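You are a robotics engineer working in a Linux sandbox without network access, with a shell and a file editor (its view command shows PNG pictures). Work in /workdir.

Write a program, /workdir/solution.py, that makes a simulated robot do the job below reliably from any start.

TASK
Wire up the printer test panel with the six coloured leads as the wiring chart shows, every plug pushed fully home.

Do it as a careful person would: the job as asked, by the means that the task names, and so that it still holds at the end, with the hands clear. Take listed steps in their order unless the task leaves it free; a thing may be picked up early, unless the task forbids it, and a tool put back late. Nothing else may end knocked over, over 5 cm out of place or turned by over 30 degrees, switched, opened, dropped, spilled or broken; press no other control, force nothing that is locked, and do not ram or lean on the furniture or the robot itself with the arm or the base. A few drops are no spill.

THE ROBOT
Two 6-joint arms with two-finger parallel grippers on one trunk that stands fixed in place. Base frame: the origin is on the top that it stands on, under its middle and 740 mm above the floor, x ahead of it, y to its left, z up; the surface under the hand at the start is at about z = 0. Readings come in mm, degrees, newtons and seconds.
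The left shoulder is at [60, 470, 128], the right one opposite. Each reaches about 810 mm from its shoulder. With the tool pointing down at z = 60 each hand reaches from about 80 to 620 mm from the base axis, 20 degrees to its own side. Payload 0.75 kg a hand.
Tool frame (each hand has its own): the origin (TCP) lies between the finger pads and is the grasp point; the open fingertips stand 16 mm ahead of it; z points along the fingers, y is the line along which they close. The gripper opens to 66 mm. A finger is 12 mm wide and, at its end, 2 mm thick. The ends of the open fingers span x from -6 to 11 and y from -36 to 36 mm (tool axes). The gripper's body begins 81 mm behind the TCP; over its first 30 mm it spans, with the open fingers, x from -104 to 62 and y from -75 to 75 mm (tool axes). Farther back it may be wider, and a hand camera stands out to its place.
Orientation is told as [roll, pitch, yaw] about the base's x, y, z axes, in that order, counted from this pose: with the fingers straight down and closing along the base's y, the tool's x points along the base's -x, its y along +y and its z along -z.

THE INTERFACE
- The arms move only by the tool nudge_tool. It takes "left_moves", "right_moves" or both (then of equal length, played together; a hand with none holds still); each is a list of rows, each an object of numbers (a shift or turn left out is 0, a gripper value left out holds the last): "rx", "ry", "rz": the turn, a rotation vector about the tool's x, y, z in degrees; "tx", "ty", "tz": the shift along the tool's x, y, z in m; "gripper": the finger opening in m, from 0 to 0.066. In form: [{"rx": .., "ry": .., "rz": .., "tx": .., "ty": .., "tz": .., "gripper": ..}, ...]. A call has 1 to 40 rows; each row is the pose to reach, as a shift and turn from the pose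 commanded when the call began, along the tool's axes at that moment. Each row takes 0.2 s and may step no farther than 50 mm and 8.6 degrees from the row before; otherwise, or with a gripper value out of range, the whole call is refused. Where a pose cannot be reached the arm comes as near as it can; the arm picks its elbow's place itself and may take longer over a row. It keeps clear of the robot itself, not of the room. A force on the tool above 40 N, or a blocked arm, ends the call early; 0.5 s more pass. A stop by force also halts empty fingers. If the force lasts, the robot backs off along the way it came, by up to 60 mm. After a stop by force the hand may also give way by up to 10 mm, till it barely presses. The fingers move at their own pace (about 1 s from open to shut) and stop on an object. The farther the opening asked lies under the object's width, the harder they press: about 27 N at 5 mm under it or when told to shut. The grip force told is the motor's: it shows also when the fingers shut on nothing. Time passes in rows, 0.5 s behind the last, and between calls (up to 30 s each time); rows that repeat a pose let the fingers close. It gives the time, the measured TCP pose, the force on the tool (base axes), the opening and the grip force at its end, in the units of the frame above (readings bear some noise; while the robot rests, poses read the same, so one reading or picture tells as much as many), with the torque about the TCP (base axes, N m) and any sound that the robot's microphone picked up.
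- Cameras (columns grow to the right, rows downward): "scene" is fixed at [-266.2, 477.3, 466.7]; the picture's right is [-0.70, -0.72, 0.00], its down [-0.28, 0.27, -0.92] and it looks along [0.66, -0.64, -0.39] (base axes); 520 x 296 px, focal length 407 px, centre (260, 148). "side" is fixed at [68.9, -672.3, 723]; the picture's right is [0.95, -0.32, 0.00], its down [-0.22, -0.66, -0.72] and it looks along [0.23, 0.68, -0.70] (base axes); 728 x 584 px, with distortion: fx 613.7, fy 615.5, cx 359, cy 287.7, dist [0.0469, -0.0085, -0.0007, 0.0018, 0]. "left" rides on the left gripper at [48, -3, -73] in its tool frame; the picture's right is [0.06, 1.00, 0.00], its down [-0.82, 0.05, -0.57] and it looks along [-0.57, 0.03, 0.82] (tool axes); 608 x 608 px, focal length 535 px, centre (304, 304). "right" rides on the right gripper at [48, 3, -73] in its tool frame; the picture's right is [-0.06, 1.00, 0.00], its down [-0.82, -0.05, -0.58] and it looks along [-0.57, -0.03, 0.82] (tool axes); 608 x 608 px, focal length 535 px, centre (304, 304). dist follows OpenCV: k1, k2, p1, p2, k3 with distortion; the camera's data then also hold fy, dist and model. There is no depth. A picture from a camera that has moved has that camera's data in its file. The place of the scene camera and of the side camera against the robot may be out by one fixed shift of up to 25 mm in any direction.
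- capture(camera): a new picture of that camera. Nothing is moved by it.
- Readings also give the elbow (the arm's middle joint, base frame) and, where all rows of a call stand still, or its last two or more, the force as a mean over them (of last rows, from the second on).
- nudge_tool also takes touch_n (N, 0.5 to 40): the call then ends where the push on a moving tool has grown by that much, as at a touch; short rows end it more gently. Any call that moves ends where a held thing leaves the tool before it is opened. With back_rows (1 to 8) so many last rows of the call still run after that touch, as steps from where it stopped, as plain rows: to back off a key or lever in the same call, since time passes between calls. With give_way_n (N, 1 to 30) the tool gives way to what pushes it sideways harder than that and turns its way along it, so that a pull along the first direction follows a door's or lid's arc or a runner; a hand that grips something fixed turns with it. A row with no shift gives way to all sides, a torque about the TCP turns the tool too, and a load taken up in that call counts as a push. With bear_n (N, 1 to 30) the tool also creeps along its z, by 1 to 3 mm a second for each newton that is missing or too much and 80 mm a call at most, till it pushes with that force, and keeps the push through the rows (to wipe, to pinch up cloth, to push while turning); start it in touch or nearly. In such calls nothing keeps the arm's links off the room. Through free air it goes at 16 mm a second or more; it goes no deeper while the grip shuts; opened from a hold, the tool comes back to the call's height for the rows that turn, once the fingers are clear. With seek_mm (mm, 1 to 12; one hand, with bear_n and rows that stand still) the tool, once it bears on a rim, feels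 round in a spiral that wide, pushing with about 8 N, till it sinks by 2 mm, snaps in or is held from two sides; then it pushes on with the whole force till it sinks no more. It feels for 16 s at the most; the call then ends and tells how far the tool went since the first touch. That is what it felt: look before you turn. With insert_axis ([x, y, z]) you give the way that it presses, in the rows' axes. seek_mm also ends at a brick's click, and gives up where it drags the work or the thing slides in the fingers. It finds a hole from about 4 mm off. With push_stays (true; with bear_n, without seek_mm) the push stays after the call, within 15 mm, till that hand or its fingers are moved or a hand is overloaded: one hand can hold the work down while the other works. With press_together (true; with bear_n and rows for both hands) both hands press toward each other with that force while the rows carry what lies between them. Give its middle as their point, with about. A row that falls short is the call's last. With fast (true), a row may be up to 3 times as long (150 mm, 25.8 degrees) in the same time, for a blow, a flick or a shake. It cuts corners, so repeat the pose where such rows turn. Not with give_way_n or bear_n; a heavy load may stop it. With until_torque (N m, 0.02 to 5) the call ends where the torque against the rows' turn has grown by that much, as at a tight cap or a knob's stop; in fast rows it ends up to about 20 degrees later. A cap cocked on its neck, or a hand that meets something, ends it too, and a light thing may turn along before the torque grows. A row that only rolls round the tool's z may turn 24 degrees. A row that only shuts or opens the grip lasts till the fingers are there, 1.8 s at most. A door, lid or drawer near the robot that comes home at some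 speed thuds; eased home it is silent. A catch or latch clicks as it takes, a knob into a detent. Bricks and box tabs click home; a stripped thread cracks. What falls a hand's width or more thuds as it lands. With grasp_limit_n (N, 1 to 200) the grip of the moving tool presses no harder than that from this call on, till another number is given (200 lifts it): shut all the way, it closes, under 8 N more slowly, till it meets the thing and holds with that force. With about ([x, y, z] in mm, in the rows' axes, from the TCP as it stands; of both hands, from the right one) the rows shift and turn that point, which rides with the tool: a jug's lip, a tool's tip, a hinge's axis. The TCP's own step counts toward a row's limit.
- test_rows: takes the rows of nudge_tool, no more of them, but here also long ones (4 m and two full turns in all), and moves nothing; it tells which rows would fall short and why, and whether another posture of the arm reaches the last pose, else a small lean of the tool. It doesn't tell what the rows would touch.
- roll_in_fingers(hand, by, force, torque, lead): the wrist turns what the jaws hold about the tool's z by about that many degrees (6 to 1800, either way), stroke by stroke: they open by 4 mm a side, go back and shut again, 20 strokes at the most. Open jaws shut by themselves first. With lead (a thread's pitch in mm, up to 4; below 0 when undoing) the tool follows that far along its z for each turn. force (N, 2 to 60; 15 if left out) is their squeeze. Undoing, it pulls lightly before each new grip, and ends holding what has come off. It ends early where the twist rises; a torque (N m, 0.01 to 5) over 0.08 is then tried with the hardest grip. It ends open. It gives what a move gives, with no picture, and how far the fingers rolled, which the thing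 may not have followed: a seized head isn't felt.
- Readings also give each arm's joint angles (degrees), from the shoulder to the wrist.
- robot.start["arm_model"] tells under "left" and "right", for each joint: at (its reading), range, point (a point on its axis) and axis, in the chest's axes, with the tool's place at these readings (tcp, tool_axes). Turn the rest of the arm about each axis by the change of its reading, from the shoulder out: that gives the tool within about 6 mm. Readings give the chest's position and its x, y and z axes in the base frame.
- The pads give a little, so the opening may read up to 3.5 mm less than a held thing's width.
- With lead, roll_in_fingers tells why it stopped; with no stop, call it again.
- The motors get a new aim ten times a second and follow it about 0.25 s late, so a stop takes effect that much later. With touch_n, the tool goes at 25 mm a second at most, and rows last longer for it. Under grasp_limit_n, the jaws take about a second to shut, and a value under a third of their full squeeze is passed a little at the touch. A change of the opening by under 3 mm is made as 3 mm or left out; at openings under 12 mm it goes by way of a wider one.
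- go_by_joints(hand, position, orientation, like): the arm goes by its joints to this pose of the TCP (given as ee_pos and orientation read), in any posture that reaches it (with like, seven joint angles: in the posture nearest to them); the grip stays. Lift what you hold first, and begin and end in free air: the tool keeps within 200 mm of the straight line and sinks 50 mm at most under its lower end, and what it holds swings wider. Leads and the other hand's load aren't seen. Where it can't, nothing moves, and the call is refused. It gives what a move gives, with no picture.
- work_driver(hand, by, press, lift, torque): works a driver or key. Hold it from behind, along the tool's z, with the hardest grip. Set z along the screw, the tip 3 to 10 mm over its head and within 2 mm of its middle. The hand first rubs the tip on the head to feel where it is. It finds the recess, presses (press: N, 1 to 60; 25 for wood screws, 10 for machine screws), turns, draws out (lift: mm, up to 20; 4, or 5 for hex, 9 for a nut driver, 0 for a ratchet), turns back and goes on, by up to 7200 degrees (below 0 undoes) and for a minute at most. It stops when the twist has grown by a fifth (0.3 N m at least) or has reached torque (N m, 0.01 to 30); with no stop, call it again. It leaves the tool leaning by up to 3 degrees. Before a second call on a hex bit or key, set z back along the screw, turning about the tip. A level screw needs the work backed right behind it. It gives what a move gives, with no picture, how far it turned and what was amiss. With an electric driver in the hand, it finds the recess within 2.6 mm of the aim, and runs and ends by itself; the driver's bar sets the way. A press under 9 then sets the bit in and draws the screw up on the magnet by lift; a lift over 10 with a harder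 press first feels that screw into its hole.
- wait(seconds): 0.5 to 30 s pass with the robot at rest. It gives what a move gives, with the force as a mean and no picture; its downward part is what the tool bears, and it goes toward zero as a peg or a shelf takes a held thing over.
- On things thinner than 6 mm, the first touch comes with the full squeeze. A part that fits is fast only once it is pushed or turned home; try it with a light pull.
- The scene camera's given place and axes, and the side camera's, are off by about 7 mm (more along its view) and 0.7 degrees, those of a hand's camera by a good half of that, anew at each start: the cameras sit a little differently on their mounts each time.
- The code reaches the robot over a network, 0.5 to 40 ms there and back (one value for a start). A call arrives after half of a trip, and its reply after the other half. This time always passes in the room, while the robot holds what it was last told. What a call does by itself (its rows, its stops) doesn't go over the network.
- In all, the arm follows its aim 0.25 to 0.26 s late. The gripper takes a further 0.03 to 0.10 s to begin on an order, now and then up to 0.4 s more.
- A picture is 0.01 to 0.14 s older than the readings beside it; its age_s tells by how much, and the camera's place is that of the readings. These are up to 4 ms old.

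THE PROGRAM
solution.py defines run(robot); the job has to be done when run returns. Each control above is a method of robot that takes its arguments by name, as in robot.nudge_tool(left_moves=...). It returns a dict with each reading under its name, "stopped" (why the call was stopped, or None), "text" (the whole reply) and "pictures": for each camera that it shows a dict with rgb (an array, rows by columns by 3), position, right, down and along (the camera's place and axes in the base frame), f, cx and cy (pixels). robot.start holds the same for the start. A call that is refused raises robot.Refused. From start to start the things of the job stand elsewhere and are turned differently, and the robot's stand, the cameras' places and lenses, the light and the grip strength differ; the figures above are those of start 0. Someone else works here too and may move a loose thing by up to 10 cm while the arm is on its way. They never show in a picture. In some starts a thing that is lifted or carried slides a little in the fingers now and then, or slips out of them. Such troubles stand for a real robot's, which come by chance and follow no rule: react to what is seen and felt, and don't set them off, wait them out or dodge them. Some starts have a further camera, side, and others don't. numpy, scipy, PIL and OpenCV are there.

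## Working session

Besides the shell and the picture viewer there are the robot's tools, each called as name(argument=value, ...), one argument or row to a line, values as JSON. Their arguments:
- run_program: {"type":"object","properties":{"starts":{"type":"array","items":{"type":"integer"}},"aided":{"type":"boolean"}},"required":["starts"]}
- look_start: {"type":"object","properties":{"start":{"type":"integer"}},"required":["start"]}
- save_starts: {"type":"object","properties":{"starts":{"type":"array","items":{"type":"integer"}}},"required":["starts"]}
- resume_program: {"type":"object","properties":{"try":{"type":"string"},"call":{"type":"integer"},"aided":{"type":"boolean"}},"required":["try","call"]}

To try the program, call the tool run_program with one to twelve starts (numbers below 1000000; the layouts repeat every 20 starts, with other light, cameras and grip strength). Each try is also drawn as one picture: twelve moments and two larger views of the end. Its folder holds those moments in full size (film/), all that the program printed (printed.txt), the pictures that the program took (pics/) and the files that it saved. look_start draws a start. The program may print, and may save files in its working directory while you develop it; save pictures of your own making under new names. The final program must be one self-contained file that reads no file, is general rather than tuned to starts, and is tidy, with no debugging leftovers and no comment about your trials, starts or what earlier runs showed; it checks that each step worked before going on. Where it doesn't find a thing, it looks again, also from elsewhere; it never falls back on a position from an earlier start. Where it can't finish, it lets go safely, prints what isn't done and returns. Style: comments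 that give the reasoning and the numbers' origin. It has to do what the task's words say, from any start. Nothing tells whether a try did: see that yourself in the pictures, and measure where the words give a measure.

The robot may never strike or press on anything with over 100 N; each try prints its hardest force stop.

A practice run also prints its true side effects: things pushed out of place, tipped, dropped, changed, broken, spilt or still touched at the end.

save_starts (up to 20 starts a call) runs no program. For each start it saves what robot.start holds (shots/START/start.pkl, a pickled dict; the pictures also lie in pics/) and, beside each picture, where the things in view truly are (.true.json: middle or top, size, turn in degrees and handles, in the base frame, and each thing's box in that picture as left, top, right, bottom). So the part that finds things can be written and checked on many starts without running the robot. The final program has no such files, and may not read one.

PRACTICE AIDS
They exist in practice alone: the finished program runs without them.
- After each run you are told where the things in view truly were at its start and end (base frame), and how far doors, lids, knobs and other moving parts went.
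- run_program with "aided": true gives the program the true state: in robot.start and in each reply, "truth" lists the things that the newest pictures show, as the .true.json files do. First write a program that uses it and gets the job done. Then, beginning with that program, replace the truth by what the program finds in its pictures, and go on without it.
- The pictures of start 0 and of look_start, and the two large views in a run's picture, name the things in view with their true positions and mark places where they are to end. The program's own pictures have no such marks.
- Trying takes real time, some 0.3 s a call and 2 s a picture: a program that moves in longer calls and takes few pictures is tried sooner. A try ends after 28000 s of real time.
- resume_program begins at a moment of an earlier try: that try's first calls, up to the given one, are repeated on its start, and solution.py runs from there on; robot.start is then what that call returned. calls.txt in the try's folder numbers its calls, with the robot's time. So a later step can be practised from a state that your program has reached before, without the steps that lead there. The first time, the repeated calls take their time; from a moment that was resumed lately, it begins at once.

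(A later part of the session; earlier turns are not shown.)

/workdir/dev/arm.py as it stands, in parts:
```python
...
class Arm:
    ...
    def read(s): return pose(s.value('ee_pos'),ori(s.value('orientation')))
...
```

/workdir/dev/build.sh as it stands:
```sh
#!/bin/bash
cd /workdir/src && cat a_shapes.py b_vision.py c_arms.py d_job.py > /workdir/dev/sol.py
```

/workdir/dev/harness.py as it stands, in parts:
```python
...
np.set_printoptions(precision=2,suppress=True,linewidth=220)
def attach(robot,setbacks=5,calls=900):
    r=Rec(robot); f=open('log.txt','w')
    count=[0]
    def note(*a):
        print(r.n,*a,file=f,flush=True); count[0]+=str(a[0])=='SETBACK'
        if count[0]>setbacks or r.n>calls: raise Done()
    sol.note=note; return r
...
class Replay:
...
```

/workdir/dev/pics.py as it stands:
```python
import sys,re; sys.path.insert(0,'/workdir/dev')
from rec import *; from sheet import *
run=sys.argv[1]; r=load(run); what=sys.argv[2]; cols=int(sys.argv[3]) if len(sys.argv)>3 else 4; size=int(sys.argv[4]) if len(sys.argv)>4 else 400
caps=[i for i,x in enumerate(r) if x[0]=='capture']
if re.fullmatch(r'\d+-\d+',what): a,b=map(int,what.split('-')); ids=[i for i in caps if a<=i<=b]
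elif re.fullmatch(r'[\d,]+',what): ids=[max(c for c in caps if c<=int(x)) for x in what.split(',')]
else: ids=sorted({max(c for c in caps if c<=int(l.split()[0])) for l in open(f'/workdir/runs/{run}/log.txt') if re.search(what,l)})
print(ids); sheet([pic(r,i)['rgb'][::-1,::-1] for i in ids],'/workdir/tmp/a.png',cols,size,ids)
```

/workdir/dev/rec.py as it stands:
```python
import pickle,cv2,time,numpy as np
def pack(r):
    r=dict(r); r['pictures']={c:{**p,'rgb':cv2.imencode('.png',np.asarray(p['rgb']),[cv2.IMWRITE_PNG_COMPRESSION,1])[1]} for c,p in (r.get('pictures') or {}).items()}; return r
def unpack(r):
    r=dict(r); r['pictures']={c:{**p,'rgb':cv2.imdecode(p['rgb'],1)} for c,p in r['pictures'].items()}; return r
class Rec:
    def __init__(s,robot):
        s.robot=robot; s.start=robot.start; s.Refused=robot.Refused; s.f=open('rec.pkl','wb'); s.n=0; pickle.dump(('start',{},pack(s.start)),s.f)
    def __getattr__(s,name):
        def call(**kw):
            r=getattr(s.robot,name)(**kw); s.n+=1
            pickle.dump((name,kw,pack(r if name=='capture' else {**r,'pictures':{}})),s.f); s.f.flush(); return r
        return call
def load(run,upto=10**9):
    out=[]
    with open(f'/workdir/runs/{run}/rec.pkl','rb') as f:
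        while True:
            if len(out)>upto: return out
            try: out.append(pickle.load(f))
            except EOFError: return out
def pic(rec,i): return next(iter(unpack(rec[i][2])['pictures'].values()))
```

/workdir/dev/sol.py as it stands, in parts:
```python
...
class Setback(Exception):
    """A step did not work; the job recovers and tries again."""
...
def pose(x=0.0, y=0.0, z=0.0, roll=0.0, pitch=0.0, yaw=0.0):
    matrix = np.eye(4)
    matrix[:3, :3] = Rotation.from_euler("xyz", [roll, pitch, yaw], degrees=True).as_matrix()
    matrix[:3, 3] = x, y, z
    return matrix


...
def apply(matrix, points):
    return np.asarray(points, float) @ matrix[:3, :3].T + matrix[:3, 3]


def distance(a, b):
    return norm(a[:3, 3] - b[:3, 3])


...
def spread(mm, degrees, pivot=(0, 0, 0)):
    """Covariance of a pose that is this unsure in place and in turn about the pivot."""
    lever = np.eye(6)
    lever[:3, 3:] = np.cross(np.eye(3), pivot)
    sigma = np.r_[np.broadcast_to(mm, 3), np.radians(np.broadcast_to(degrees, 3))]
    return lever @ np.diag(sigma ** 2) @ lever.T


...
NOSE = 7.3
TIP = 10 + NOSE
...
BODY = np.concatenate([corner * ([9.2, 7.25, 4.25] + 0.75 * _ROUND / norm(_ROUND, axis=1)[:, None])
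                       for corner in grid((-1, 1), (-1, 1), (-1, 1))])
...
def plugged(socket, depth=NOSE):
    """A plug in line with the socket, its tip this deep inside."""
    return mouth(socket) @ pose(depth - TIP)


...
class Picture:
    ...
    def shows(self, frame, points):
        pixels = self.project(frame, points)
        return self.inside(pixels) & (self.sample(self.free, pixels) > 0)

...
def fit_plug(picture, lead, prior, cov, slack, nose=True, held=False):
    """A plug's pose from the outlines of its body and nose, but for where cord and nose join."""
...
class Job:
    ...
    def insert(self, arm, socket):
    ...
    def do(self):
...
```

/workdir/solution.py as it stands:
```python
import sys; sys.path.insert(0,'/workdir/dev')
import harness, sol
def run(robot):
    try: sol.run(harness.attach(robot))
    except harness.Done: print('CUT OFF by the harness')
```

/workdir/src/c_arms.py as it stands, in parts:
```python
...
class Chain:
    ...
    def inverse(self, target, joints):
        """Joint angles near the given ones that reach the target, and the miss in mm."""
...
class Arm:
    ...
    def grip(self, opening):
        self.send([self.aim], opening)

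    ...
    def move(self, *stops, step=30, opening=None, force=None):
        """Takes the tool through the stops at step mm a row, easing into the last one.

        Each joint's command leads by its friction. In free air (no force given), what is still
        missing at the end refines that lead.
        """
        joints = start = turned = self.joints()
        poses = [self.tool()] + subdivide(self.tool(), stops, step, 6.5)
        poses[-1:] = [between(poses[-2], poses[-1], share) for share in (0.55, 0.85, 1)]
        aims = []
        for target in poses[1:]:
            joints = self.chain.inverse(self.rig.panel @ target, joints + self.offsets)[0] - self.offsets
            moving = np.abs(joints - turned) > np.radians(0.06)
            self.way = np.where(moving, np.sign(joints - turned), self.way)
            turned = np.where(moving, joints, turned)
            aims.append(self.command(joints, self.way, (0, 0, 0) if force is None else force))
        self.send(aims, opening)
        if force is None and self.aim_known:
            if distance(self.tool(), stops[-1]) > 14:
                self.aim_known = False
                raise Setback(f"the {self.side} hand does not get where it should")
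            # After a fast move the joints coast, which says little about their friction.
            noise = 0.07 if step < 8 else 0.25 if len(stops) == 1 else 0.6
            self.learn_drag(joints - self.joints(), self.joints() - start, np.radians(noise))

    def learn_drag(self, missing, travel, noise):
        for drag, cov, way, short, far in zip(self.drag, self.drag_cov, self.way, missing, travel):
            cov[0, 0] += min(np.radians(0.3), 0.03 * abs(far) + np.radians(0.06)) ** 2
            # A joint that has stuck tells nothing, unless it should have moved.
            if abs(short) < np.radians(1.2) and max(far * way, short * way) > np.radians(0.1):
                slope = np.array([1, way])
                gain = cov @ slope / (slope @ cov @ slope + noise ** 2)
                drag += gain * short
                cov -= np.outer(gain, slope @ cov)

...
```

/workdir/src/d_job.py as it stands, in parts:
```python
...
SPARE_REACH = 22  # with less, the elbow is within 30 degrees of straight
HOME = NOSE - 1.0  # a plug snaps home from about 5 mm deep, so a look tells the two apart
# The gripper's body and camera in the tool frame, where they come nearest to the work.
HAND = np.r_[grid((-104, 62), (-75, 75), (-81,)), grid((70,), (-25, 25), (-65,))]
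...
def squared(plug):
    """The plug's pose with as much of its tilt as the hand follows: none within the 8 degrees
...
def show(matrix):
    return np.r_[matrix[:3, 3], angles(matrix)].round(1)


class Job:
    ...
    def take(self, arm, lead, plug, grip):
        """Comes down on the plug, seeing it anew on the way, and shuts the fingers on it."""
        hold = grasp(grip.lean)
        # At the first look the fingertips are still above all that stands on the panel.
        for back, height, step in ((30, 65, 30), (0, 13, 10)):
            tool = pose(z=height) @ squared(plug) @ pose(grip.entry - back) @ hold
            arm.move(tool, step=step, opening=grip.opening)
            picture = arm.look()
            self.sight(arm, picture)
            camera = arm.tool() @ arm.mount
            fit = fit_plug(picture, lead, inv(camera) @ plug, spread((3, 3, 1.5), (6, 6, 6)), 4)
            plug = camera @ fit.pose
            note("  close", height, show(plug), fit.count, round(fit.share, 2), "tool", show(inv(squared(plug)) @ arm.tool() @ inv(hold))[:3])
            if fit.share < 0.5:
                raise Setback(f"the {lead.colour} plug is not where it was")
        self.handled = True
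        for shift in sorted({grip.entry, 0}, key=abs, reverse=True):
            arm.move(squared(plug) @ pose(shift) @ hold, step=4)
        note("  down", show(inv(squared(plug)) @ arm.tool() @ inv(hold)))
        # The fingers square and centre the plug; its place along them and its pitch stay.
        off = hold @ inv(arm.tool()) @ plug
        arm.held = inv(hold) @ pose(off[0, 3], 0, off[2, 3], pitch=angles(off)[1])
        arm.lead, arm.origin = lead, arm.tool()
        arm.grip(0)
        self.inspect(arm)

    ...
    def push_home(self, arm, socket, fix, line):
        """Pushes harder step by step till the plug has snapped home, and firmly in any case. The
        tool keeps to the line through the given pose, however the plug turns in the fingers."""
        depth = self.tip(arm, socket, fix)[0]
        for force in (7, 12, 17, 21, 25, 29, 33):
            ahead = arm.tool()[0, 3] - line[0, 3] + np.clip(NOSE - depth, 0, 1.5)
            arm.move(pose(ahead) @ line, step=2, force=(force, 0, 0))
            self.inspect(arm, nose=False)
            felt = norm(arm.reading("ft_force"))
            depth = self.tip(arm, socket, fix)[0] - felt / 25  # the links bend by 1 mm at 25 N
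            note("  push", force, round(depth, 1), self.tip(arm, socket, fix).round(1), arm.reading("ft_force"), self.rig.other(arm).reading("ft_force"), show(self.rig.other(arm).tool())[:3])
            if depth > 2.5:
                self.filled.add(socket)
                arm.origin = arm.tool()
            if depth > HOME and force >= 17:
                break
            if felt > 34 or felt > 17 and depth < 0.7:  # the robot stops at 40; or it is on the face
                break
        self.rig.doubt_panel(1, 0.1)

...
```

View /workdir/tmp/a.png

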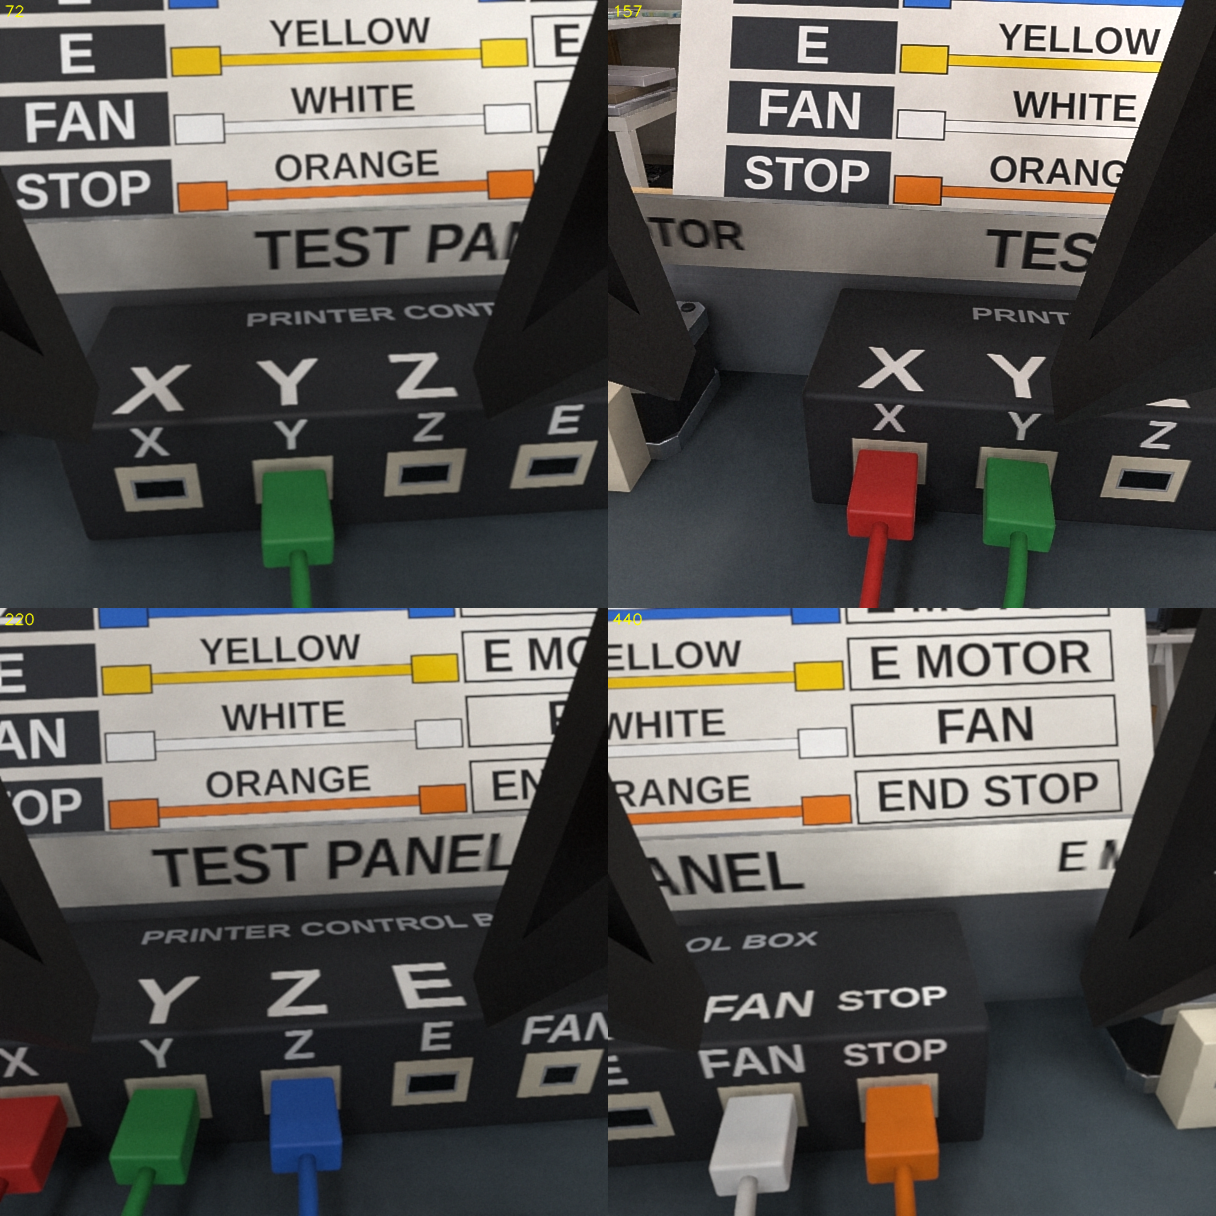

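```bash
cd /workdir/dev; cat > /tmp/t2.py <<'E'
import sys; sys.path.insert(0,'/workdir/dev')
import harness, sol, numpy as np
from sol import *
np.set_printoptions(precision=2,suppress=True,linewidth=220)
rp=harness.Replay('013_start4',536)
real=sol.Job.sight
def sight(self,arm,picture,share=0.6):
    panel=real(self,arm,picture,share)
    if panel is not None and not arm.lead:
        out=[]
        for s in sorted(self.home,key=lambda s:s.y):
            if picture.shows(panel@plugged(s),BODY).all():
                lead=self.leads[s.row]
                fit=max((fit_plug(picture,lead,panel@plugged(s,d),spread((2,.3,.2),1),2.5,nose=False) for d in (NOSE,3)),key=merit)
                out.append(f"{s.name[0]}{s.name.split()[-1]} {apply(inv(panel)@fit.pose,(TIP,0,0))[0]:.1f}/{fit.share:.2f}")
        if out: print(rp.n,arm.side[0],inv(panel)[:3,3].round(),*out)
    return panel
sol.Job.sight=sight
job=sol.Job(rp)
try: job.do()
except harness.Done: pass
E
time python3 /tmp/t2.py
```

```text
Chart: X red, Y green, Z blue, E yellow, FAN white, STOP orange
74 r [-182.   56.  243.] cY 6.3/1.00
87 r [-237.   41.  241.] cY 6.2/1.00
118 l [-181.  107.  251.] cY 6.7/0.86
120 l [-178.  268.  254.] dY 7.2/1.00
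122 l [-185.  148.  252.] dY 7.1/1.00
157 l [-103.   75.  130.] cY 7.0/0.90
159 l [-181.  271.  255.] dY 7.3/1.00
161 l [-280.   51.  240.] cY 6.7/1.00 cX 6.9/1.00
179 l [-280.   50.  244.] cY 6.7/1.00 cX 6.8/1.00
192 l [-241.  221.  249.] dY 7.3/1.00
220 r [-99.  19. 127.] cY 6.5/1.00
223 l [-177.  205.  254.] dY 7.3/0.86
225 l [-136.  155.  132.] dY 7.5/1.00
236 r [-237.   85.  239.] cZ 6.9/1.00 cY 6.5/0.87 cX 6.7/1.00
261 l [-181.  333.  253.] dX 7.1/1.00
263 l [-279.  193.  244.] dY 7.4/0.86 dX 7.4/1.00
275 r [-240.  -39.  242.] cZ 6.8/1.00 cY 5.9/0.90 cX 6.5/1.00
313 r [-180.  -81.  247.] cZ 6.8/1.00
325 l [-240.  154.  248.] cX 7.1/0.97 dZ 7.2/1.00 dY 7.4/1.00
351 r [-179.  -89.  247.] cFAN 7.0/1.00 cZ 6.7/1.00
363 l [-243.   58.  240.] cFAN 7.1/0.90 cZ 7.1/0.97 cY 6.5/0.78 cX 6.9/1.00
398 r [-178.  -79.  247.] cFAN 7.0/1.00 cZ 6.7/1.00
400 r [-178. -283.  248.] dFAN 6.8/1.00
402 r [-181. -156.  246.] dFAN 6.8/0.97 cFAN 7.1/1.00
414 l [-242.  119.  247.] cY 6.4/0.66 cX 6.8/1.00 dZ 7.1/1.00 dY 7.2/1.00
440 r [-96. -85. 127.] cFAN 7.1/1.00
442 r [-181. -283.  247.] dFAN 6.9/0.97
454 l [-241.  188.  247.] dZ 7.2/1.00 dY 7.1/0.97 dX 7.2/1.00
484 r [-97. -16. 129.] cFAN 7.0/1.00 cZ 6.9/1.00
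486 r [-174. -212.  250.] dFAN 7.0/1.00
499 l [-242.   60.  241.] cSTOP 6.9/1.00 cFAN 6.8/0.93 cE 6.9/1.00 cZ 7.0/1.00 cY 6.3/0.47 cX 6.8/0.97
534 r [-180. -344.  248.] dSTOP 7.0/1.00 dFAN 6.9/0.84
536 r [-270. -204.  240.] dSTOP 7.6/1.00 dFAN 7.5/1.00 cSTOP 7.0/1.00
real	0m14.833s
user	0m15.021s
sys	0m0.460s
```

```bash
cd /workdir/runs; grep -h " down " 01[0-3]_start4/log.txt 009_start4/log.txt | awk '{$1="";print}' | head -70 | column -c 200; grep -h "close 13" 013_start4/log.txt | sed 's/.*tool//' | tr '\n' ' '
```

```text
 [ 1.9 -1.  14. ]  [ 0.7  0.4 11.7]  [-0.2  1.  11.7]  [-0.1  1.5 11.2]  [-0.9  1.2 14.1]  [ 8.6 -1.9 12.9]  [-1.1 -0.9 12.3]  [-0.2  0.3 14.2]  [-0.3 -2.9 14.2]  [-1.  -2.  11.2]  [-1.8  1.4 14.2]  [11.3  1.6 12.7]  [ 0.5  7.9 15.2]  [-1.6  6.8 14.1]  [ 8.1  5.9 14.5] bash: column: command not found
```

```bash
cd /workdir/runs; grep -h " down " 01[0-3]_start4/log.txt 009_start4/log.txt | sed 's/.*down//' | cut -c1-18| tr '\n' ' '
```

```text
 [ 1.3  0.2 -1.5 -  [-0.6 -0.9 -0.6 -  [ 1.3 -1.1  1.  -  [ 0.5 -0.6  0.9    [-0.  -0.7 -0.3 -  [ 0.5  0.1 -0.4    [ 2.  -1.2 -1.  -  [1.3 0.5 1.5 0.4   [-0.6  0.7 -0.7    [ 0.7  1.5  0.6    [ 0.6  0.8 -1.4 -  [ 2.5 -1.3  0.7    [ 2.6  9.7  8.1    [ 0.   9.7  8.1    [ 0.9  0.7 -0.2 -  [ 0.4 -0.   0.9    [ 1.5  0.2  1.5 -  [-0.9  1.4 -1.5    [ 0.4 -0.6  0.1 -  [ 0.5  0.7 -0.2    [ 1.  -0.9 -1.2 -  [13.8 -6.8 15.9    [13.1 -5.5 17.5    [13.7 -9.2 15.6    [13.9 -6.6 16.8    [12.5 -6.5 13.1    [12.  -5.6 14.3    [11.3 -5.9 12.8    [13.2 -5.1 14.6    [10.5 -5.  13.3    [ 7.3 -7.8  9.1    [ 7.2 -6.2 10.     [10.9 -5.4 12.8    [ 2.  -3.3 -0.6    [-0.5  0.1  1.9    [-12.7   0.8  -0.  [ 8.4  3.  10.3 -  [ 9.4  2.8 12.1 -  [ 9.9  1.5 11.2 -  [ 8.8  1.1 11.3 -  [ 0.7  2.3  8.5 -  [ 0.5  1.3  7.5 -  [-7.3 -0.4 -0.9 -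  [-7.  15.9 -1.9    [-13.1  -1.7  -1.  [-11.6   2.1  -2.  [-16.    3.8   3.  [-10.   -1.4  -1.  [ 8.  -5.7  5.2 -  [ 7.6 -8.4  5.  -  [-7.9  1.6 -1.7 -  [-12.3  -4.1  -2.  [ -6.7 -13.9   1.  [  5.6 -12.2   7.  [-8.8  1.  -0.5    [ -0.7 -15.2   3.  [-24.3  -5.7 -11.  [-21.1  -7.5  -5.  [-27.3  -2.5 -16.  [-25.2   2.1 -11.  [15.8  5.5  0.9    [ 27.9 -14.8  -1.  [ 19.5 -13.1  -1.  [ 19.5 -12.1   1.  [ 19.5 -13.5  -0.  [16.1 -8.2  0.2 -  [14.6 -7.3 -0.5    [13.8 -4.8  0.5    [ 1.9 -0.2 -0.5 -  [ 0.8  1.3  2.     [ 0.1 -0.9  0.1 -  [-2.9 -2.1  1.5 -  [ 7.5  3.4  4.4   
```

```bash
cd /workdir/src && python3 - <<'E'
import re
c=open('c_arms.py').read()
c=c.replace('''        for target in poses[1:]:
            joints = self.chain.inverse(self.rig.panel @ target, joints + self.offsets)[0] - self.offsets
            moving = np.abs(joints - turned) > np.radians(0.06)
''','''        for target in poses[1:]:
            joints = self.chain.inverse(self.rig.panel @ target, joints + self.offsets)[0] - self.offsets
            # What was learnt in one posture no longer holds some 30 degrees on.
            self.drag[:, 0] *= np.exp(-np.abs(joints - turned).max() / np.radians(30))
            moving = np.abs(joints - turned) > np.radians(0.06)
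''')
c=c.replace('''            if abs(short) < np.radians(1.2) and max(far * way, short * way) > np.radians(0.1):
                slope = np.array([1, way])
                gain = cov @ slope / (slope @ cov @ slope + noise ** 2)
                drag += gain * short
''','''            if max(far * way, short * way) > np.radians(0.1):
                slope = np.array([1, way])
                gain = cov @ slope / (slope @ cov @ slope + noise ** 2)
                drag += gain * np.clip(short, -0.015, 0.015)  # more comes from a touch
''')
open('c_arms.py','w').write(c)
d=open('d_job.py').read()
d=d.replace('''        for back, height, step in ((30, 65, 30), (0, 13, 10)):
            tool = pose(z=height) @ squared(plug) @ pose(grip.entry - back) @ hold
            arm.move(tool, step=step, opening=grip.opening)
''','''        for back, height, step in ((30, 65, 30), (0, 13, 10)):
            tool = pose(z=height) @ squared(plug) @ pose(grip.entry - back) @ hold
            arm.move(tool, step=step, opening=grip.opening)
            if distance(arm.tool(), tool) > 4 > back:  # the fingers pass the plug by 4 or more
                arm.move(tool, step=4)
''')
d=d.replace('''        note("  down", show(inv(squared(plug)) @ arm.tool() @ inv(hold)))
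''','''        note("  down", show(inv(squared(plug)) @ arm.tool() @ inv(hold)))
        if distance(arm.tool(), squared(plug) @ hold) > 6:
            raise Setback(f"the fingers do not get round the {lead.colour} plug")
''')
d=d.replace('''        for force in (7, 12, 17, 21, 25, 29, 33):
            ahead =''','''        for force in (7, 12, 17, 21, 25, 29, 33):
            snapped = depth > SNAP
            ahead =''')
d=d.replace('''            if depth > HOME and force >= 17:
                break
''','''            if snapped and force > 20:
                break
''')
d=d.replace('''HOME = NOSE - 1.0  # a plug snaps home from about 5 mm deep, so a look tells the two apart
''','''# A plug meets its catch about 2.5 deep and then jumps to within 1 of home; a look is good to 0.5.
SNAP, HOME = 4.5, NOSE - 1.0
''')
d=d.replace('''        """Pushes harder step by step till the plug has snapped home, and firmly in any case. The
        tool keeps to the line through the given pose, however the plug turns in the fingers."""''','''        """Pushes harder step by step till the plug has snapped in, then once more and firmly. The
        tool keeps to the line through the given pose, however the plug turns in the fingers."""''')
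open('d_job.py','w').write(d)
E
bash ../dev/build.sh; sed -i 's/setbacks=5,calls=900/setbacks=7,calls=1000/' ../dev/harness.py; rm -rf ../runs/00[2-8]*
```

```text
(no output)
```

run_program(
  starts=[0,5],
)

```text
start 0: the program ran to its end; ended at 677 s after 608 calls; force stops 0; side effects: none; picture: runs/014_start0/film.png
truly, at the start (base frame, mm): red lead middle [266.0, 107.0, 15.0]; red lead plug middle [351.0, 135.0, 17.0], turned -90.0 degrees; red lead plug middle [351.0, 77.0, 17.0], turned -90.0 degrees; green lead middle [266.0, -18.0, 15.0]; green lead plug middle [351.0, 11.0, 17.0], turned -90.0 degrees; green lead plug middle [350.0, -47.0, 17.0], turned -90.0 degrees; blue lead middle [265.0, 230.0, 15.0]; blue lead plug middle [351.0, 259.0, 17.0], turned -90.0 degrees; blue lead plug middle [351.0, 201.0, 17.0], turned -90.0 degrees; yellow lead middle [266.0, -390.0, 15.0]; yellow lead plug middle [350.0, -361.0, 17.0], turned -90.0 degrees; yellow lead plug middle [350.0, -419.0, 17.0], turned -90.0 degrees; white lead middle [266.0, -142.0, 15.0]; white lead plug middle [350.0, -113.0, 17.0], turned -90.0 degrees; white lead plug middle [350.0, -171.0, 17.0], turned -90.0 degrees; orange lead middle [266.0, -266.0, 15.0]
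truly, at the end (base frame, mm): red lead middle [347.0, 129.0, 25.0]; red lead plug middle [401.0, 254.0, 32.0], turned -87.0 degrees; red lead plug middle [401.0, 6.0, 32.0], turned -94.0 degrees; green lead middle [332.0, 73.0, 22.0]; green lead plug middle [401.0, 175.0, 32.0], turned -88.0 degrees; green lead plug middle [401.0, -29.0, 32.0], turned -93.0 degrees; blue lead middle [324.0, 16.0, 23.0]; blue lead plug middle [402.0, 95.0, 32.0], turned -88.0 degrees; blue lead plug middle [402.0, -63.0, 32.0], turned -91.0 degrees; yellow lead middle [324.0, -177.0, 23.0]; yellow lead plug middle [402.0, -97.0, 32.0], turned -90.0 degrees; yellow lead plug middle [402.0, -255.0, 32.0], turned -90.0 degrees; white lead middle [333.0, -233.0, 22.0]; white lead plug middle [402.0, -131.0, 32.0], turned -89.0 degrees; white lead plug middle [402.0, -335.0, 32.0], turned -91.0 degrees; orange lead middle [349.0, -290.0, 26.0]
Chart: X red, Y green, Z blue, E yellow, FAN white, STOP orange
All twelve plugs are home.

start 5: the program ran to its end; ended at 590 s after 521 calls; force stops 0; side effects: none; picture: runs/014_start5/film.png
truly, at the start (base frame, mm): red lead middle [266.0, 200.0, 15.0]; red lead plug middle [350.0, 231.0, 17.0], turned -88.0 degrees; red lead plug middle [352.0, 173.0, 17.0], turned -88.0 degrees; green lead middle [270.0, 75.0, 15.0]; green lead plug middle [354.0, 107.0, 17.0], turned -88.0 degrees; green lead plug middle [355.0, 49.0, 17.0], turned -88.0 degrees; blue lead middle [262.0, 323.0, 15.0]; blue lead plug middle [346.0, 354.0, 17.0], turned -88.0 degrees; blue lead plug middle [348.0, 296.0, 17.0], turned -88.0 degrees; yellow lead middle [281.0, -297.0, 15.0]; yellow lead plug middle [365.0, -265.0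, 17.0], turned -88.0 degrees; yellow lead plug middle [367.0, -323.0, 17.0], turned -88.0 degrees; white lead middle [274.0, -49.0, 15.0]; white lead plug middle [357.0, -17.0, 17.0], turned -88.0 degrees; white lead plug middle [359.0, -75.0, 17.0], turned -88.0 degrees; orange lead middle [278.0, -173.0, 15.0]
truly, at the end (base frame, mm): red lead middle [346.0, 224.0, 25.0]; red lead plug middle [397.0, 351.0, 32.0], turned -84.0 degrees; red lead plug middle [405.0, 103.0, 32.0], turned -91.0 degrees; green lead middle [334.0, 168.0, 22.0]; green lead plug middle [400.0, 272.0, 32.0], turned -86.0 degrees; green lead plug middle [406.0, 69.0, 32.0], turned -91.0 degrees; blue lead middle [327.0, 112.0, 23.0]; blue lead plug middle [402.0, 192.0, 32.0], turned -87.0 degrees; yellow lead middle [295.0, -183.0, 20.0]; yellow lead plug middle [284.0, -277.0, 18.0], turned 156.0 degrees; yellow lead plug middle [212.0, -229.0, 17.0], turned 141.0 degrees; white lead middle [343.0, -137.0, 22.0]; white lead plug middle [409.0, -34.0, 32.0], turned -87.0 degrees; white lead plug middle [415.0, -237.0, 32.0], turned -90.0 degrees; orange lead middle [361.0, -194.0, 25.0]; orange lead plug middle [410.0, -68.0, 32.0], turned -87.0 degrees
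Chart: X red, Y green, Z blue, E yellow, FAN white, STOP orange
control box E: the panel is not seen where it was
control box E: the panel is not seen where it was
control box E: the yellow plug cannot be brought to its socket
control box E: the yellow plug cannot be brought to its socket
device E: the panel is not seen where it was
device E: the panel is not seen where it was
device E: the panel is not seen where it was
device E: the panel is not seen where it was
CUT OFF by the harness
```

```bash
cd /workdir/runs; ls; ls -l --time-style=full-iso 014_start0/log.txt 014_start5/log.txt 014_start0/solution.py 014_start5/solution.py; grep -E "SEATED|SETBACK|MOVED|FERRY" 014_start0/log.txt; echo; grep -E "SEATED|SETBACK|MOVED|FERRY|PLUG" 014_start5/log.txt
```

```text
009_start4
010_start4
011_start4
012_start4
013_start4
014_start0
014_start5
-rw-r--r-- 1 agent agent 28191 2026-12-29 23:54:40.589238768 +0000 014_start0/log.txt
-rw-r--r-- 1 agent agent   179 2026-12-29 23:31:49.227158541 +0000 014_start0/solution.py
-rw-r--r-- 1 agent agent 24058 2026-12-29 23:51:37.909231063 +0000 014_start5/log.txt
-rw-r--r-- 1 agent agent   179 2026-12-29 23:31:50.920253072 +0000 014_start5/solution.py
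72 SEATED control box Y 7.3 80 1.0 96.0
118 SEATED device Y 7.7 81 1.0 148.0
168 SEATED control box X 7.3 81 1.0 122.0
172 FERRY [-150.   26.    5.    0.    0.    0.]
230 SEATED control box Z 7.3 80 1.0 138.0
281 SEATED device X 7.5 81 1.0 188.0
326 SEATED device Z 7.5 83 1.0 199.0
370 SEATED control box FAN 7.5 78 1.0 189.0
409 SEATED device FAN 7.5 76 0.97 205.0
452 SEATED control box STOP 7.5 80 1.0 193.0
492 SEATED control box E 7.5 80 1.0 195.0
534 SEATED device STOP 7.7 80 1.0 203.0
582 SEATED device E 7.6 79 1.0 222.0
584 SEATED device STOP 7.8 77 1.0 207.0
586 SEATED device FAN 7.7 78 1.0 220.0
588 SEATED device E 7.6 78 1.0 213.0
590 SEATED control box STOP 7.4 80 1.0 202.0
592 SEATED control box FAN 7.3 77 1.0 203.0
594 SEATED control box E 7.4 79 1.0 186.0
596 SEATED control box Z 7.2 81 1.0 145.0
598 SEATED control box Y 7.1 80 1.0 107.0
601 SEATED control box X 6.7 76 0.95 163.0
603 SEATED device Z 7.6 80 1.0 209.0
605 SEATED device Y 7.3 82 1.0 151.0
607 SEATED device X 7.5 80 1.0 198.0

37 PLUG control box Y green [-62.2  32.9   4.6  -3.7  -1.8  -0.7] 2
77 SEATED control box Y 7.3 80 1.0 134.0
79 PLUG device Y green [-47.4 101.8   4.9  -0.3  -1.7   3.9] 1
116 SEATED device Y 7.8 78 1.0 173.0
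122 PLUG control box X red [-62.4 156.8   5.3   0.7  -1.6  -0.2] 2
161 SEATED control box X 7.1 80 1.0 171.0
163 PLUG control box Z blue [-62.1 281.    5.2   0.2  -1.6  -0. ] 2
202 SEATED control box Z 7.2 81 1.0 169.0
204 PLUG device X red [-55.6 213.5   5.    1.1  -2.   30.3] 1
242 SEATED device X 6.5 79 0.99 232.0
246 PLUG device Z blue [-154.2  204.5    5.1    0.5   -0.9   86. ] 1
283 SEATED device Z 7.5 78 1.0 219.0
286 PLUG control box FAN white [-62.  -33.2   4.9   0.2  -0.3   0.1] 2
326 SEATED control box FAN 7.4 73 1.0 206.0
328 PLUG device FAN white [ -46.2 -102.5    5.1   -3.4   -0.4   -5.1] 1
365 SEATED device FAN 7.8 63 0.88 195.0
371 PLUG control box STOP orange [ -61.8 -157.2    5.2    0.2   -0.3    0. ] 2
411 SEATED control box STOP 7.2 74 1.0 203.0
413 PLUG control box E yellow [ -61.5 -281.1    5.     0.3   -1.5   -0.2] 2
425 SETBACK control box E the panel is not seen where it was
435 PLUG control box E yellow [ -61.4 -280.9    4.9    0.2   -0.2  -40.4] 2
448 SETBACK control box E the panel is not seen where it was
460 PLUG control box E yellow [-206.6 -235.5    4.8   -0.4    1.  -123. ] 2
460 SETBACK control box E the yellow plug cannot be brought to its socket
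467 PLUG control box E yellow [-206.7 -235.4    4.8   -0.3    1.3 -123. ] 2
467 SETBACK control box E the yellow plug cannot be brought to its socket
470 PLUG device STOP orange [ -55.7 -213.5    4.8    3.1    0.1  -29.1] 1
508 SEATED device STOP 7.5 74 1.0 207.0
512 SETBACK device E the panel is not seen where it was
515 SETBACK device E the panel is not seen where it was
518 SETBACK device E the panel is not seen where it was
521 SETBACK device E the panel is not seen where it was
```

View /workdir/runs/014_start0/film.png

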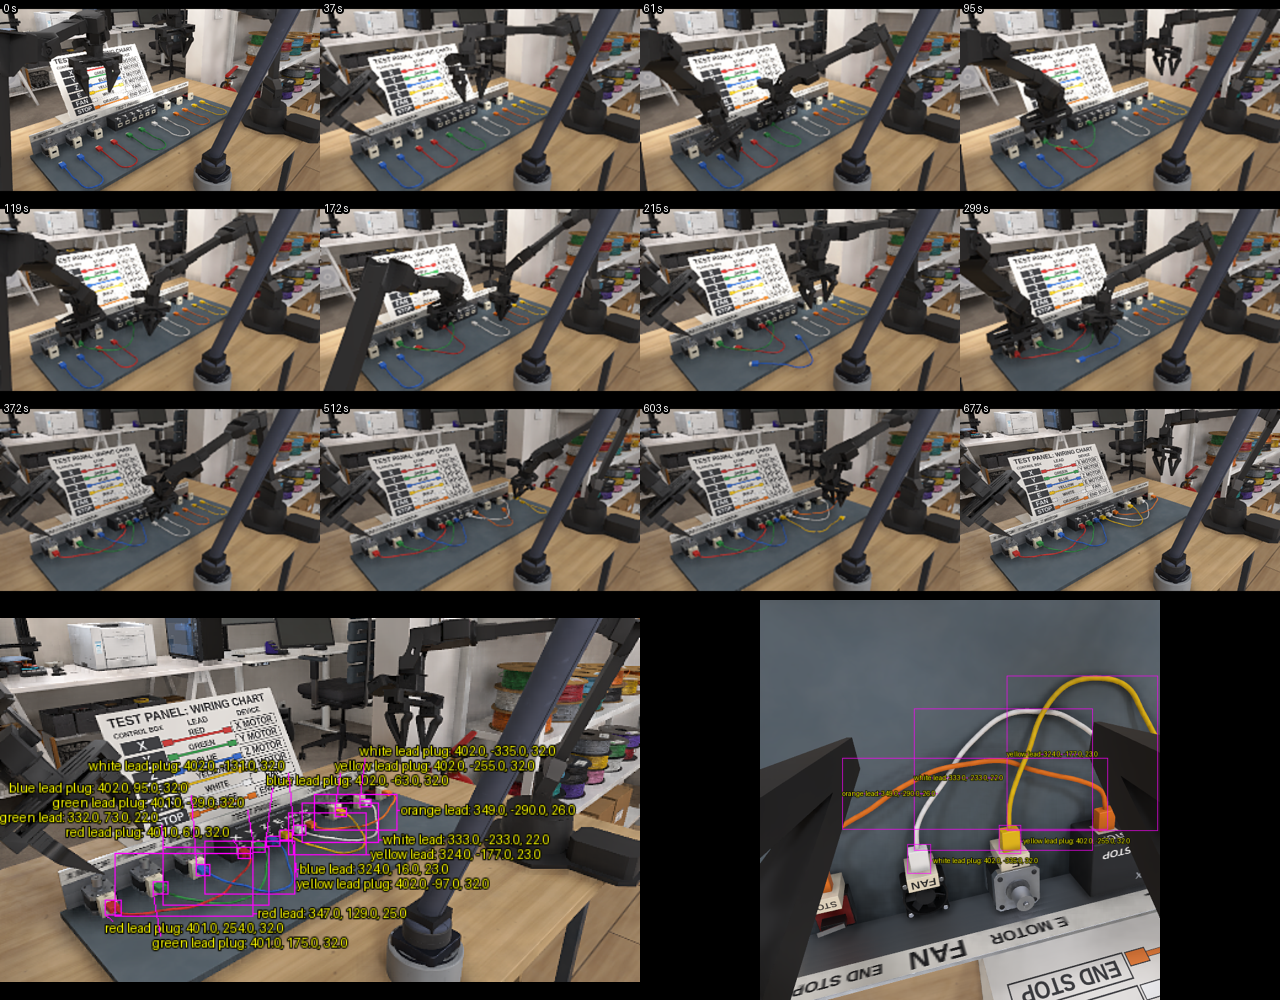

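```bash
cd /workdir/runs; awk '$1>=411' 014_start5/log.txt | cut -c1-170 | grep -vE "push|near|touch"; grep -B14 -E "^242 SEATED" 014_start5/log.txt | cut -c1-150;  grep -B14 -E "^168 SEATED" 014_start0/log.txt | cut -c1-150; cd ../dev; python3 pics.py 014_start5 423,425,435,446,448,460,512,515 4 450
```

```text
411   sight right 251 0.94 surprise 0.4
411 SEATED control box STOP 7.2 74 1.0 203.0
413   sight right 188 0.98 surprise 0.6
413 PLUG control box E yellow [ -61.5 -281.1    5.     0.3   -1.5   -0.2] 2
413   entry [((0, 30), 0.0), ((-4, 30), 0.008), ((4, 30), 0.008)] 0.0
413   ease right 25 51
415   sight right 61 0.82 surprise 0.4
415   close 65 [ -60.8 -281.1    4.7   -0.1    0.1    0. ] 76 1.0 tool [-32.2  -0.2  64. ]
417   sight right 19 0.58 surprise 1.3
417   close 13 [ -60.8 -280.7    4.5   -0.     0.7    0. ] 107 1.0 tool [-1.4  0.4 12.3]
418   down [-0.1 -0.1  0.4  0.3 -0.  -0.3]
420   held [-0.4  0.4 -0.3 -0.1  0.8 -0.4] 99 0.93 14.8
422   held [-0.3  0.4 -0.3 -0.2  1.1 -0.4] 103 0.96 14.8
425   sight left 78 0.67 surprise 0.5
425 SETBACK control box E the panel is not seen where it was
428   sight left 151 1.0 surprise 0.7
435   sight right 191 0.98 surprise 0.5
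435 PLUG control box E yellow [ -61.4 -280.9    4.9    0.2   -0.2  -40.4] 2
435   entry [((0, 30), 0.0), ((-4, 30), 0.008), ((4, 30), 0.008)] 0.0
435   ease right 25 52
437   sight right 75 0.81 surprise 0.7
437   close 65 [ -61.5 -281.6    4.6   -0.     1.3  -40.1] 76 1.0 tool [-35.5   0.1  64.4]
439   sight right 102 0.84 surprise 0.8
439   close 13 [ -61.3 -281.1    4.4   -0.2    1.9  -40.1] 100 1.0 tool [-5.9 -0.7 12.9]
441   down [ 0.9 -1.   0.3 -0.3 -0.3  0.1]
443   held [-0.9  0.3 -0.4  0.3  1.9 -0.6] 99 0.91 14.8
445   held [-0.3  0.5 -0.8  0.4  1.2  0.1] 86 0.8 14.8
448   sight left 79 0.67 surprise 0.3
448 SETBACK control box E the panel is not seen where it was
451   sight left 152 0.99 surprise 0.7
458   sight right 189 0.99 surprise 0.5
460   sight right 106 0.74 surprise 0.7
460 PLUG control box E yellow [-206.6 -235.5    4.8   -0.4    1.  -123. ] 2
460   entry [((0, 30), 0.004), ((-4, 30), 0.008), ((0, 24), 0.012)] 0.004
460   ease right 25 0
460   ease right 35 0
460   ease right 25 0
460   ease right 35 0
460   ease right 10 0
460   ease right 0 0
460   ease left 25 52
460 SETBACK control box E the yellow plug cannot be brought to its socket
461   sight left 149 0.99 surprise 0.5
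463   sight right 201 1.0 surprise 0.5
465   sight right 190 0.99 surprise 0.5
467   sight right 106 0.74 surprise 0.8
467 PLUG control box E yellow [-206.7 -235.4    4.8   -0.3    1.3 -123. ] 2
467   entry [((0, 30), 0.004), ((-4, 30), 0.008), ((0, 24), 0.012)] 0.004
467   ease right 25 0
467   ease right 35 0
467   ease right 25 0
467   ease right 35 0
467   ease right 10 0
467   ease right 0 0
467   ease left 25 52
467 SETBACK control box E the yellow plug cannot be brought to its socket
468   sight left 149 0.99 surprise 0.5
470   sight right 182 1.0 surprise 0.3
470 PLUG device STOP orange [ -55.7 -213.5    4.8    3.1    0.1  -29.1] 1
470   entry [((16, 24), 0.046), ((12, 24), 0.05), ((16, 30), 0.063)] 0.189
470   ease right 25 196
472   sight right 147 0.76 surprise 0.3
472   close 65 [ -55.4 -213.9    4.4   -0.1   -0.1  -29.7] 82 1.0 tool [-15.5  -1.8  64.1]
474   sight right 116 0.83 surprise 0.6
474   close 13 [ -55.6 -213.8    4.3   -0.1    0.4  -29.7] 120 1.0 tool [14.7  0.1 12.5]
476   down [ 0.6  0.3  0.9 -0.  -0.  -0.1]
478   held [-0.2  0.4 -0.9  0.2  0.7 -0.4] 86 0.85 14.8
480   held [-0.1  0.4 -0.9  0.2  0.9 -0.1] 92 0.91 14.8
483   sight left 199 0.94 surprise 0.9
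485 BRACE [-118.  -82.] [-117.5  -80.    -1.2] [-1.6  0.3 10.7]
486   brace [-117.7  -80.6   -1.3] [ 9.  -3.6 17.8]
488   held [ 0.   0.4 -1.   0.1  0.3 -0.5] 88 0.87 14.8
488   sight right 52 0.64 surprise 0.3
488 LINE [-26.7   0.5  10.2] fix [ 0.2  0.  -0.2 -0.1  0.   0. ]
490   held [ 0.1  0.4 -1.1  0.   0.2 -0.7] 86 0.85 14.8
490   sight right 61 0.69 surprise 0.5
490 LINE [-14.8   0.7  -0.5] fix [ 0.3 -0.1 -0.3 -0.  -0.   0.1]
494   held [ 0.1  0.4 -1.1  0.1  0.1 -0.5] 84 0.92 14.8
496   held [ 0.2  0.5 -1.1  0.1 -0.1 -0.4] 84 0.92 14.8
498   held [ 0.3  0.5 -1.2  0.3 -0.7 -0.4] 86 0.92 14.8
500   held [ 0.5  0.5 -1.3  0.1 -0.5 -0.2] 88 0.95 14.8
502   held [ 0.6  0.5 -1.4  0.1 -0.3 -0.3] 89 0.98 14.8
508   sight right 89 0.66 surprise 0.8
508 SEATED device STOP 7.5 74 1.0 207.0
510   sight right 159 0.99 surprise 0.5
512   sight right 84 0.69 surprise 0.7
512 SETBACK device E the panel is not seen where it was
513   sight left 150 0.99 surprise 0.4
515   sight right 84 0.69 surprise 0.6
515 SETBACK device E the panel is not seen where it was
516   sight left 150 0.99 surprise 0.3
518   sight right 83 0.69 surprise 0.7
518 SETBACK device E the panel is not seen where it was
519   sight left 150 0.99 surprise 0.3
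521   sight right 84 0.69 surprise 0.7
521 SETBACK device E the panel is not seen where it was
224 LINE [-16.3  -0.3  -1.2] fix [ 0.3  0.1 -0.3 -0.  -0.6 -0.4]
225   near [-7.9 -0.5 -0.2]
226   near [-3.9  0.4  0.2]
228   held [ 0.1 -0.2  0.5 -0.1 -2.7  0.4] 104 1.0 14.8
228   touch [ 1.6 -0.6 -0.2] [-4.7  0.5  0.7]
230   held [ 0.2 -0.2  0.4 -0.1 -3.1  0.4] 102 1.0 14.8
230   push 7 1.9 [ 2.2 -0.3 -0.1] [-7.2  0.   1.4] [ 7.9  0.9 18.8] [-107.4   53.6   14.3]
232   held [ 0.3 -0.2  0.4  0.  -3.3  0.4] 102 1.0 14.8
232   push 12 3.4 [ 3.8  0.5 -0.2] [-9.8 -0.2 -0.5] [ 8.9  1.1 19.4] [-107.4   53.6   14.3]
234   held [ 0.3 -0.2  0.3 -0.  -3.4  0.4] 102 1.0 14.8
234   push 17 6.4 [ 6.8  0.6 -0.1] [-9.9 -0.3 -1.1] [ 8.4  2.  18.9] [-107.4   53.6   14.3]
236   held [ 0.4 -0.2  0.3 -0.1 -3.3  0.3] 102 1.0 14.8
236   push 21 6.8 [7.6 0.5 0.1] [-18.1   1.3   1.6] [ 7.3  1.5 18.9] [-107.5   53.5   14.3]
242   sight left 93 0.67 surprise 1.1
242 SEATED device X 6.5 79 0.99 232.0
150   touch [ 0.4 -0.  -1.1] [-3.   4.4 -1.2]
152   held [ 0.6  0.1 -0.3  0.3 -0.3 -0.1] 92 0.89 14.9
152   touch [ 2.   0.7 -1. ] [-1.9 -3.2 -3.2]
154   held [ 0.7  0.1 -0.4  0.4 -0.4 -0.1] 91 0.88 14.9
154   touch [ 2.6  1.1 -1.1] [-3.1  0.  -9.6]
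156   held [ 0.7  0.1 -0.5  0.5 -0.4 -0.1] 92 0.89 14.9
156   push 7 2.3 [ 2.7  1.  -1.2] [-5.5  0.5 -7.9] [ 7.1  0.  21. ] [-106.8 -131.5   15.7]
158   held [ 0.7  0.1 -0.4  0.5 -0.3 -0. ] 92 0.89 14.9
158   push 12 2.9 [ 3.4  0.6 -1.1] [-10.4   0.   -6.8] [ 6.8 -0.3 19.8] [-106.8 -131.5   15.7]
160   held [ 0.6  0.  -0.4  0.3 -0.6 -0.2] 91 0.88 14.9
160   push 17 5.0 [ 5.7 -0.3 -1.3] [-15.3  -2.6  -8.3] [ 6.6 -0.1 19.8] [-106.8 -131.5   15.7]
162   held [ 0.7  0.1 -0.5  0.1 -0.5 -0.3] 92 0.89 14.9
162   push 21 8.3 [ 9.1 -0.2 -1.4] [-20.9   3.3  -2.1] [ 5.3 -0.5 19.9] [-106.8 -131.5   15.7]
168   sight left 213 0.95 surprise 1.0
168 SEATED control box X 7.3 81 1.0 122.0
[422, 425, 435, 445, 448, 460, 512, 515]
```

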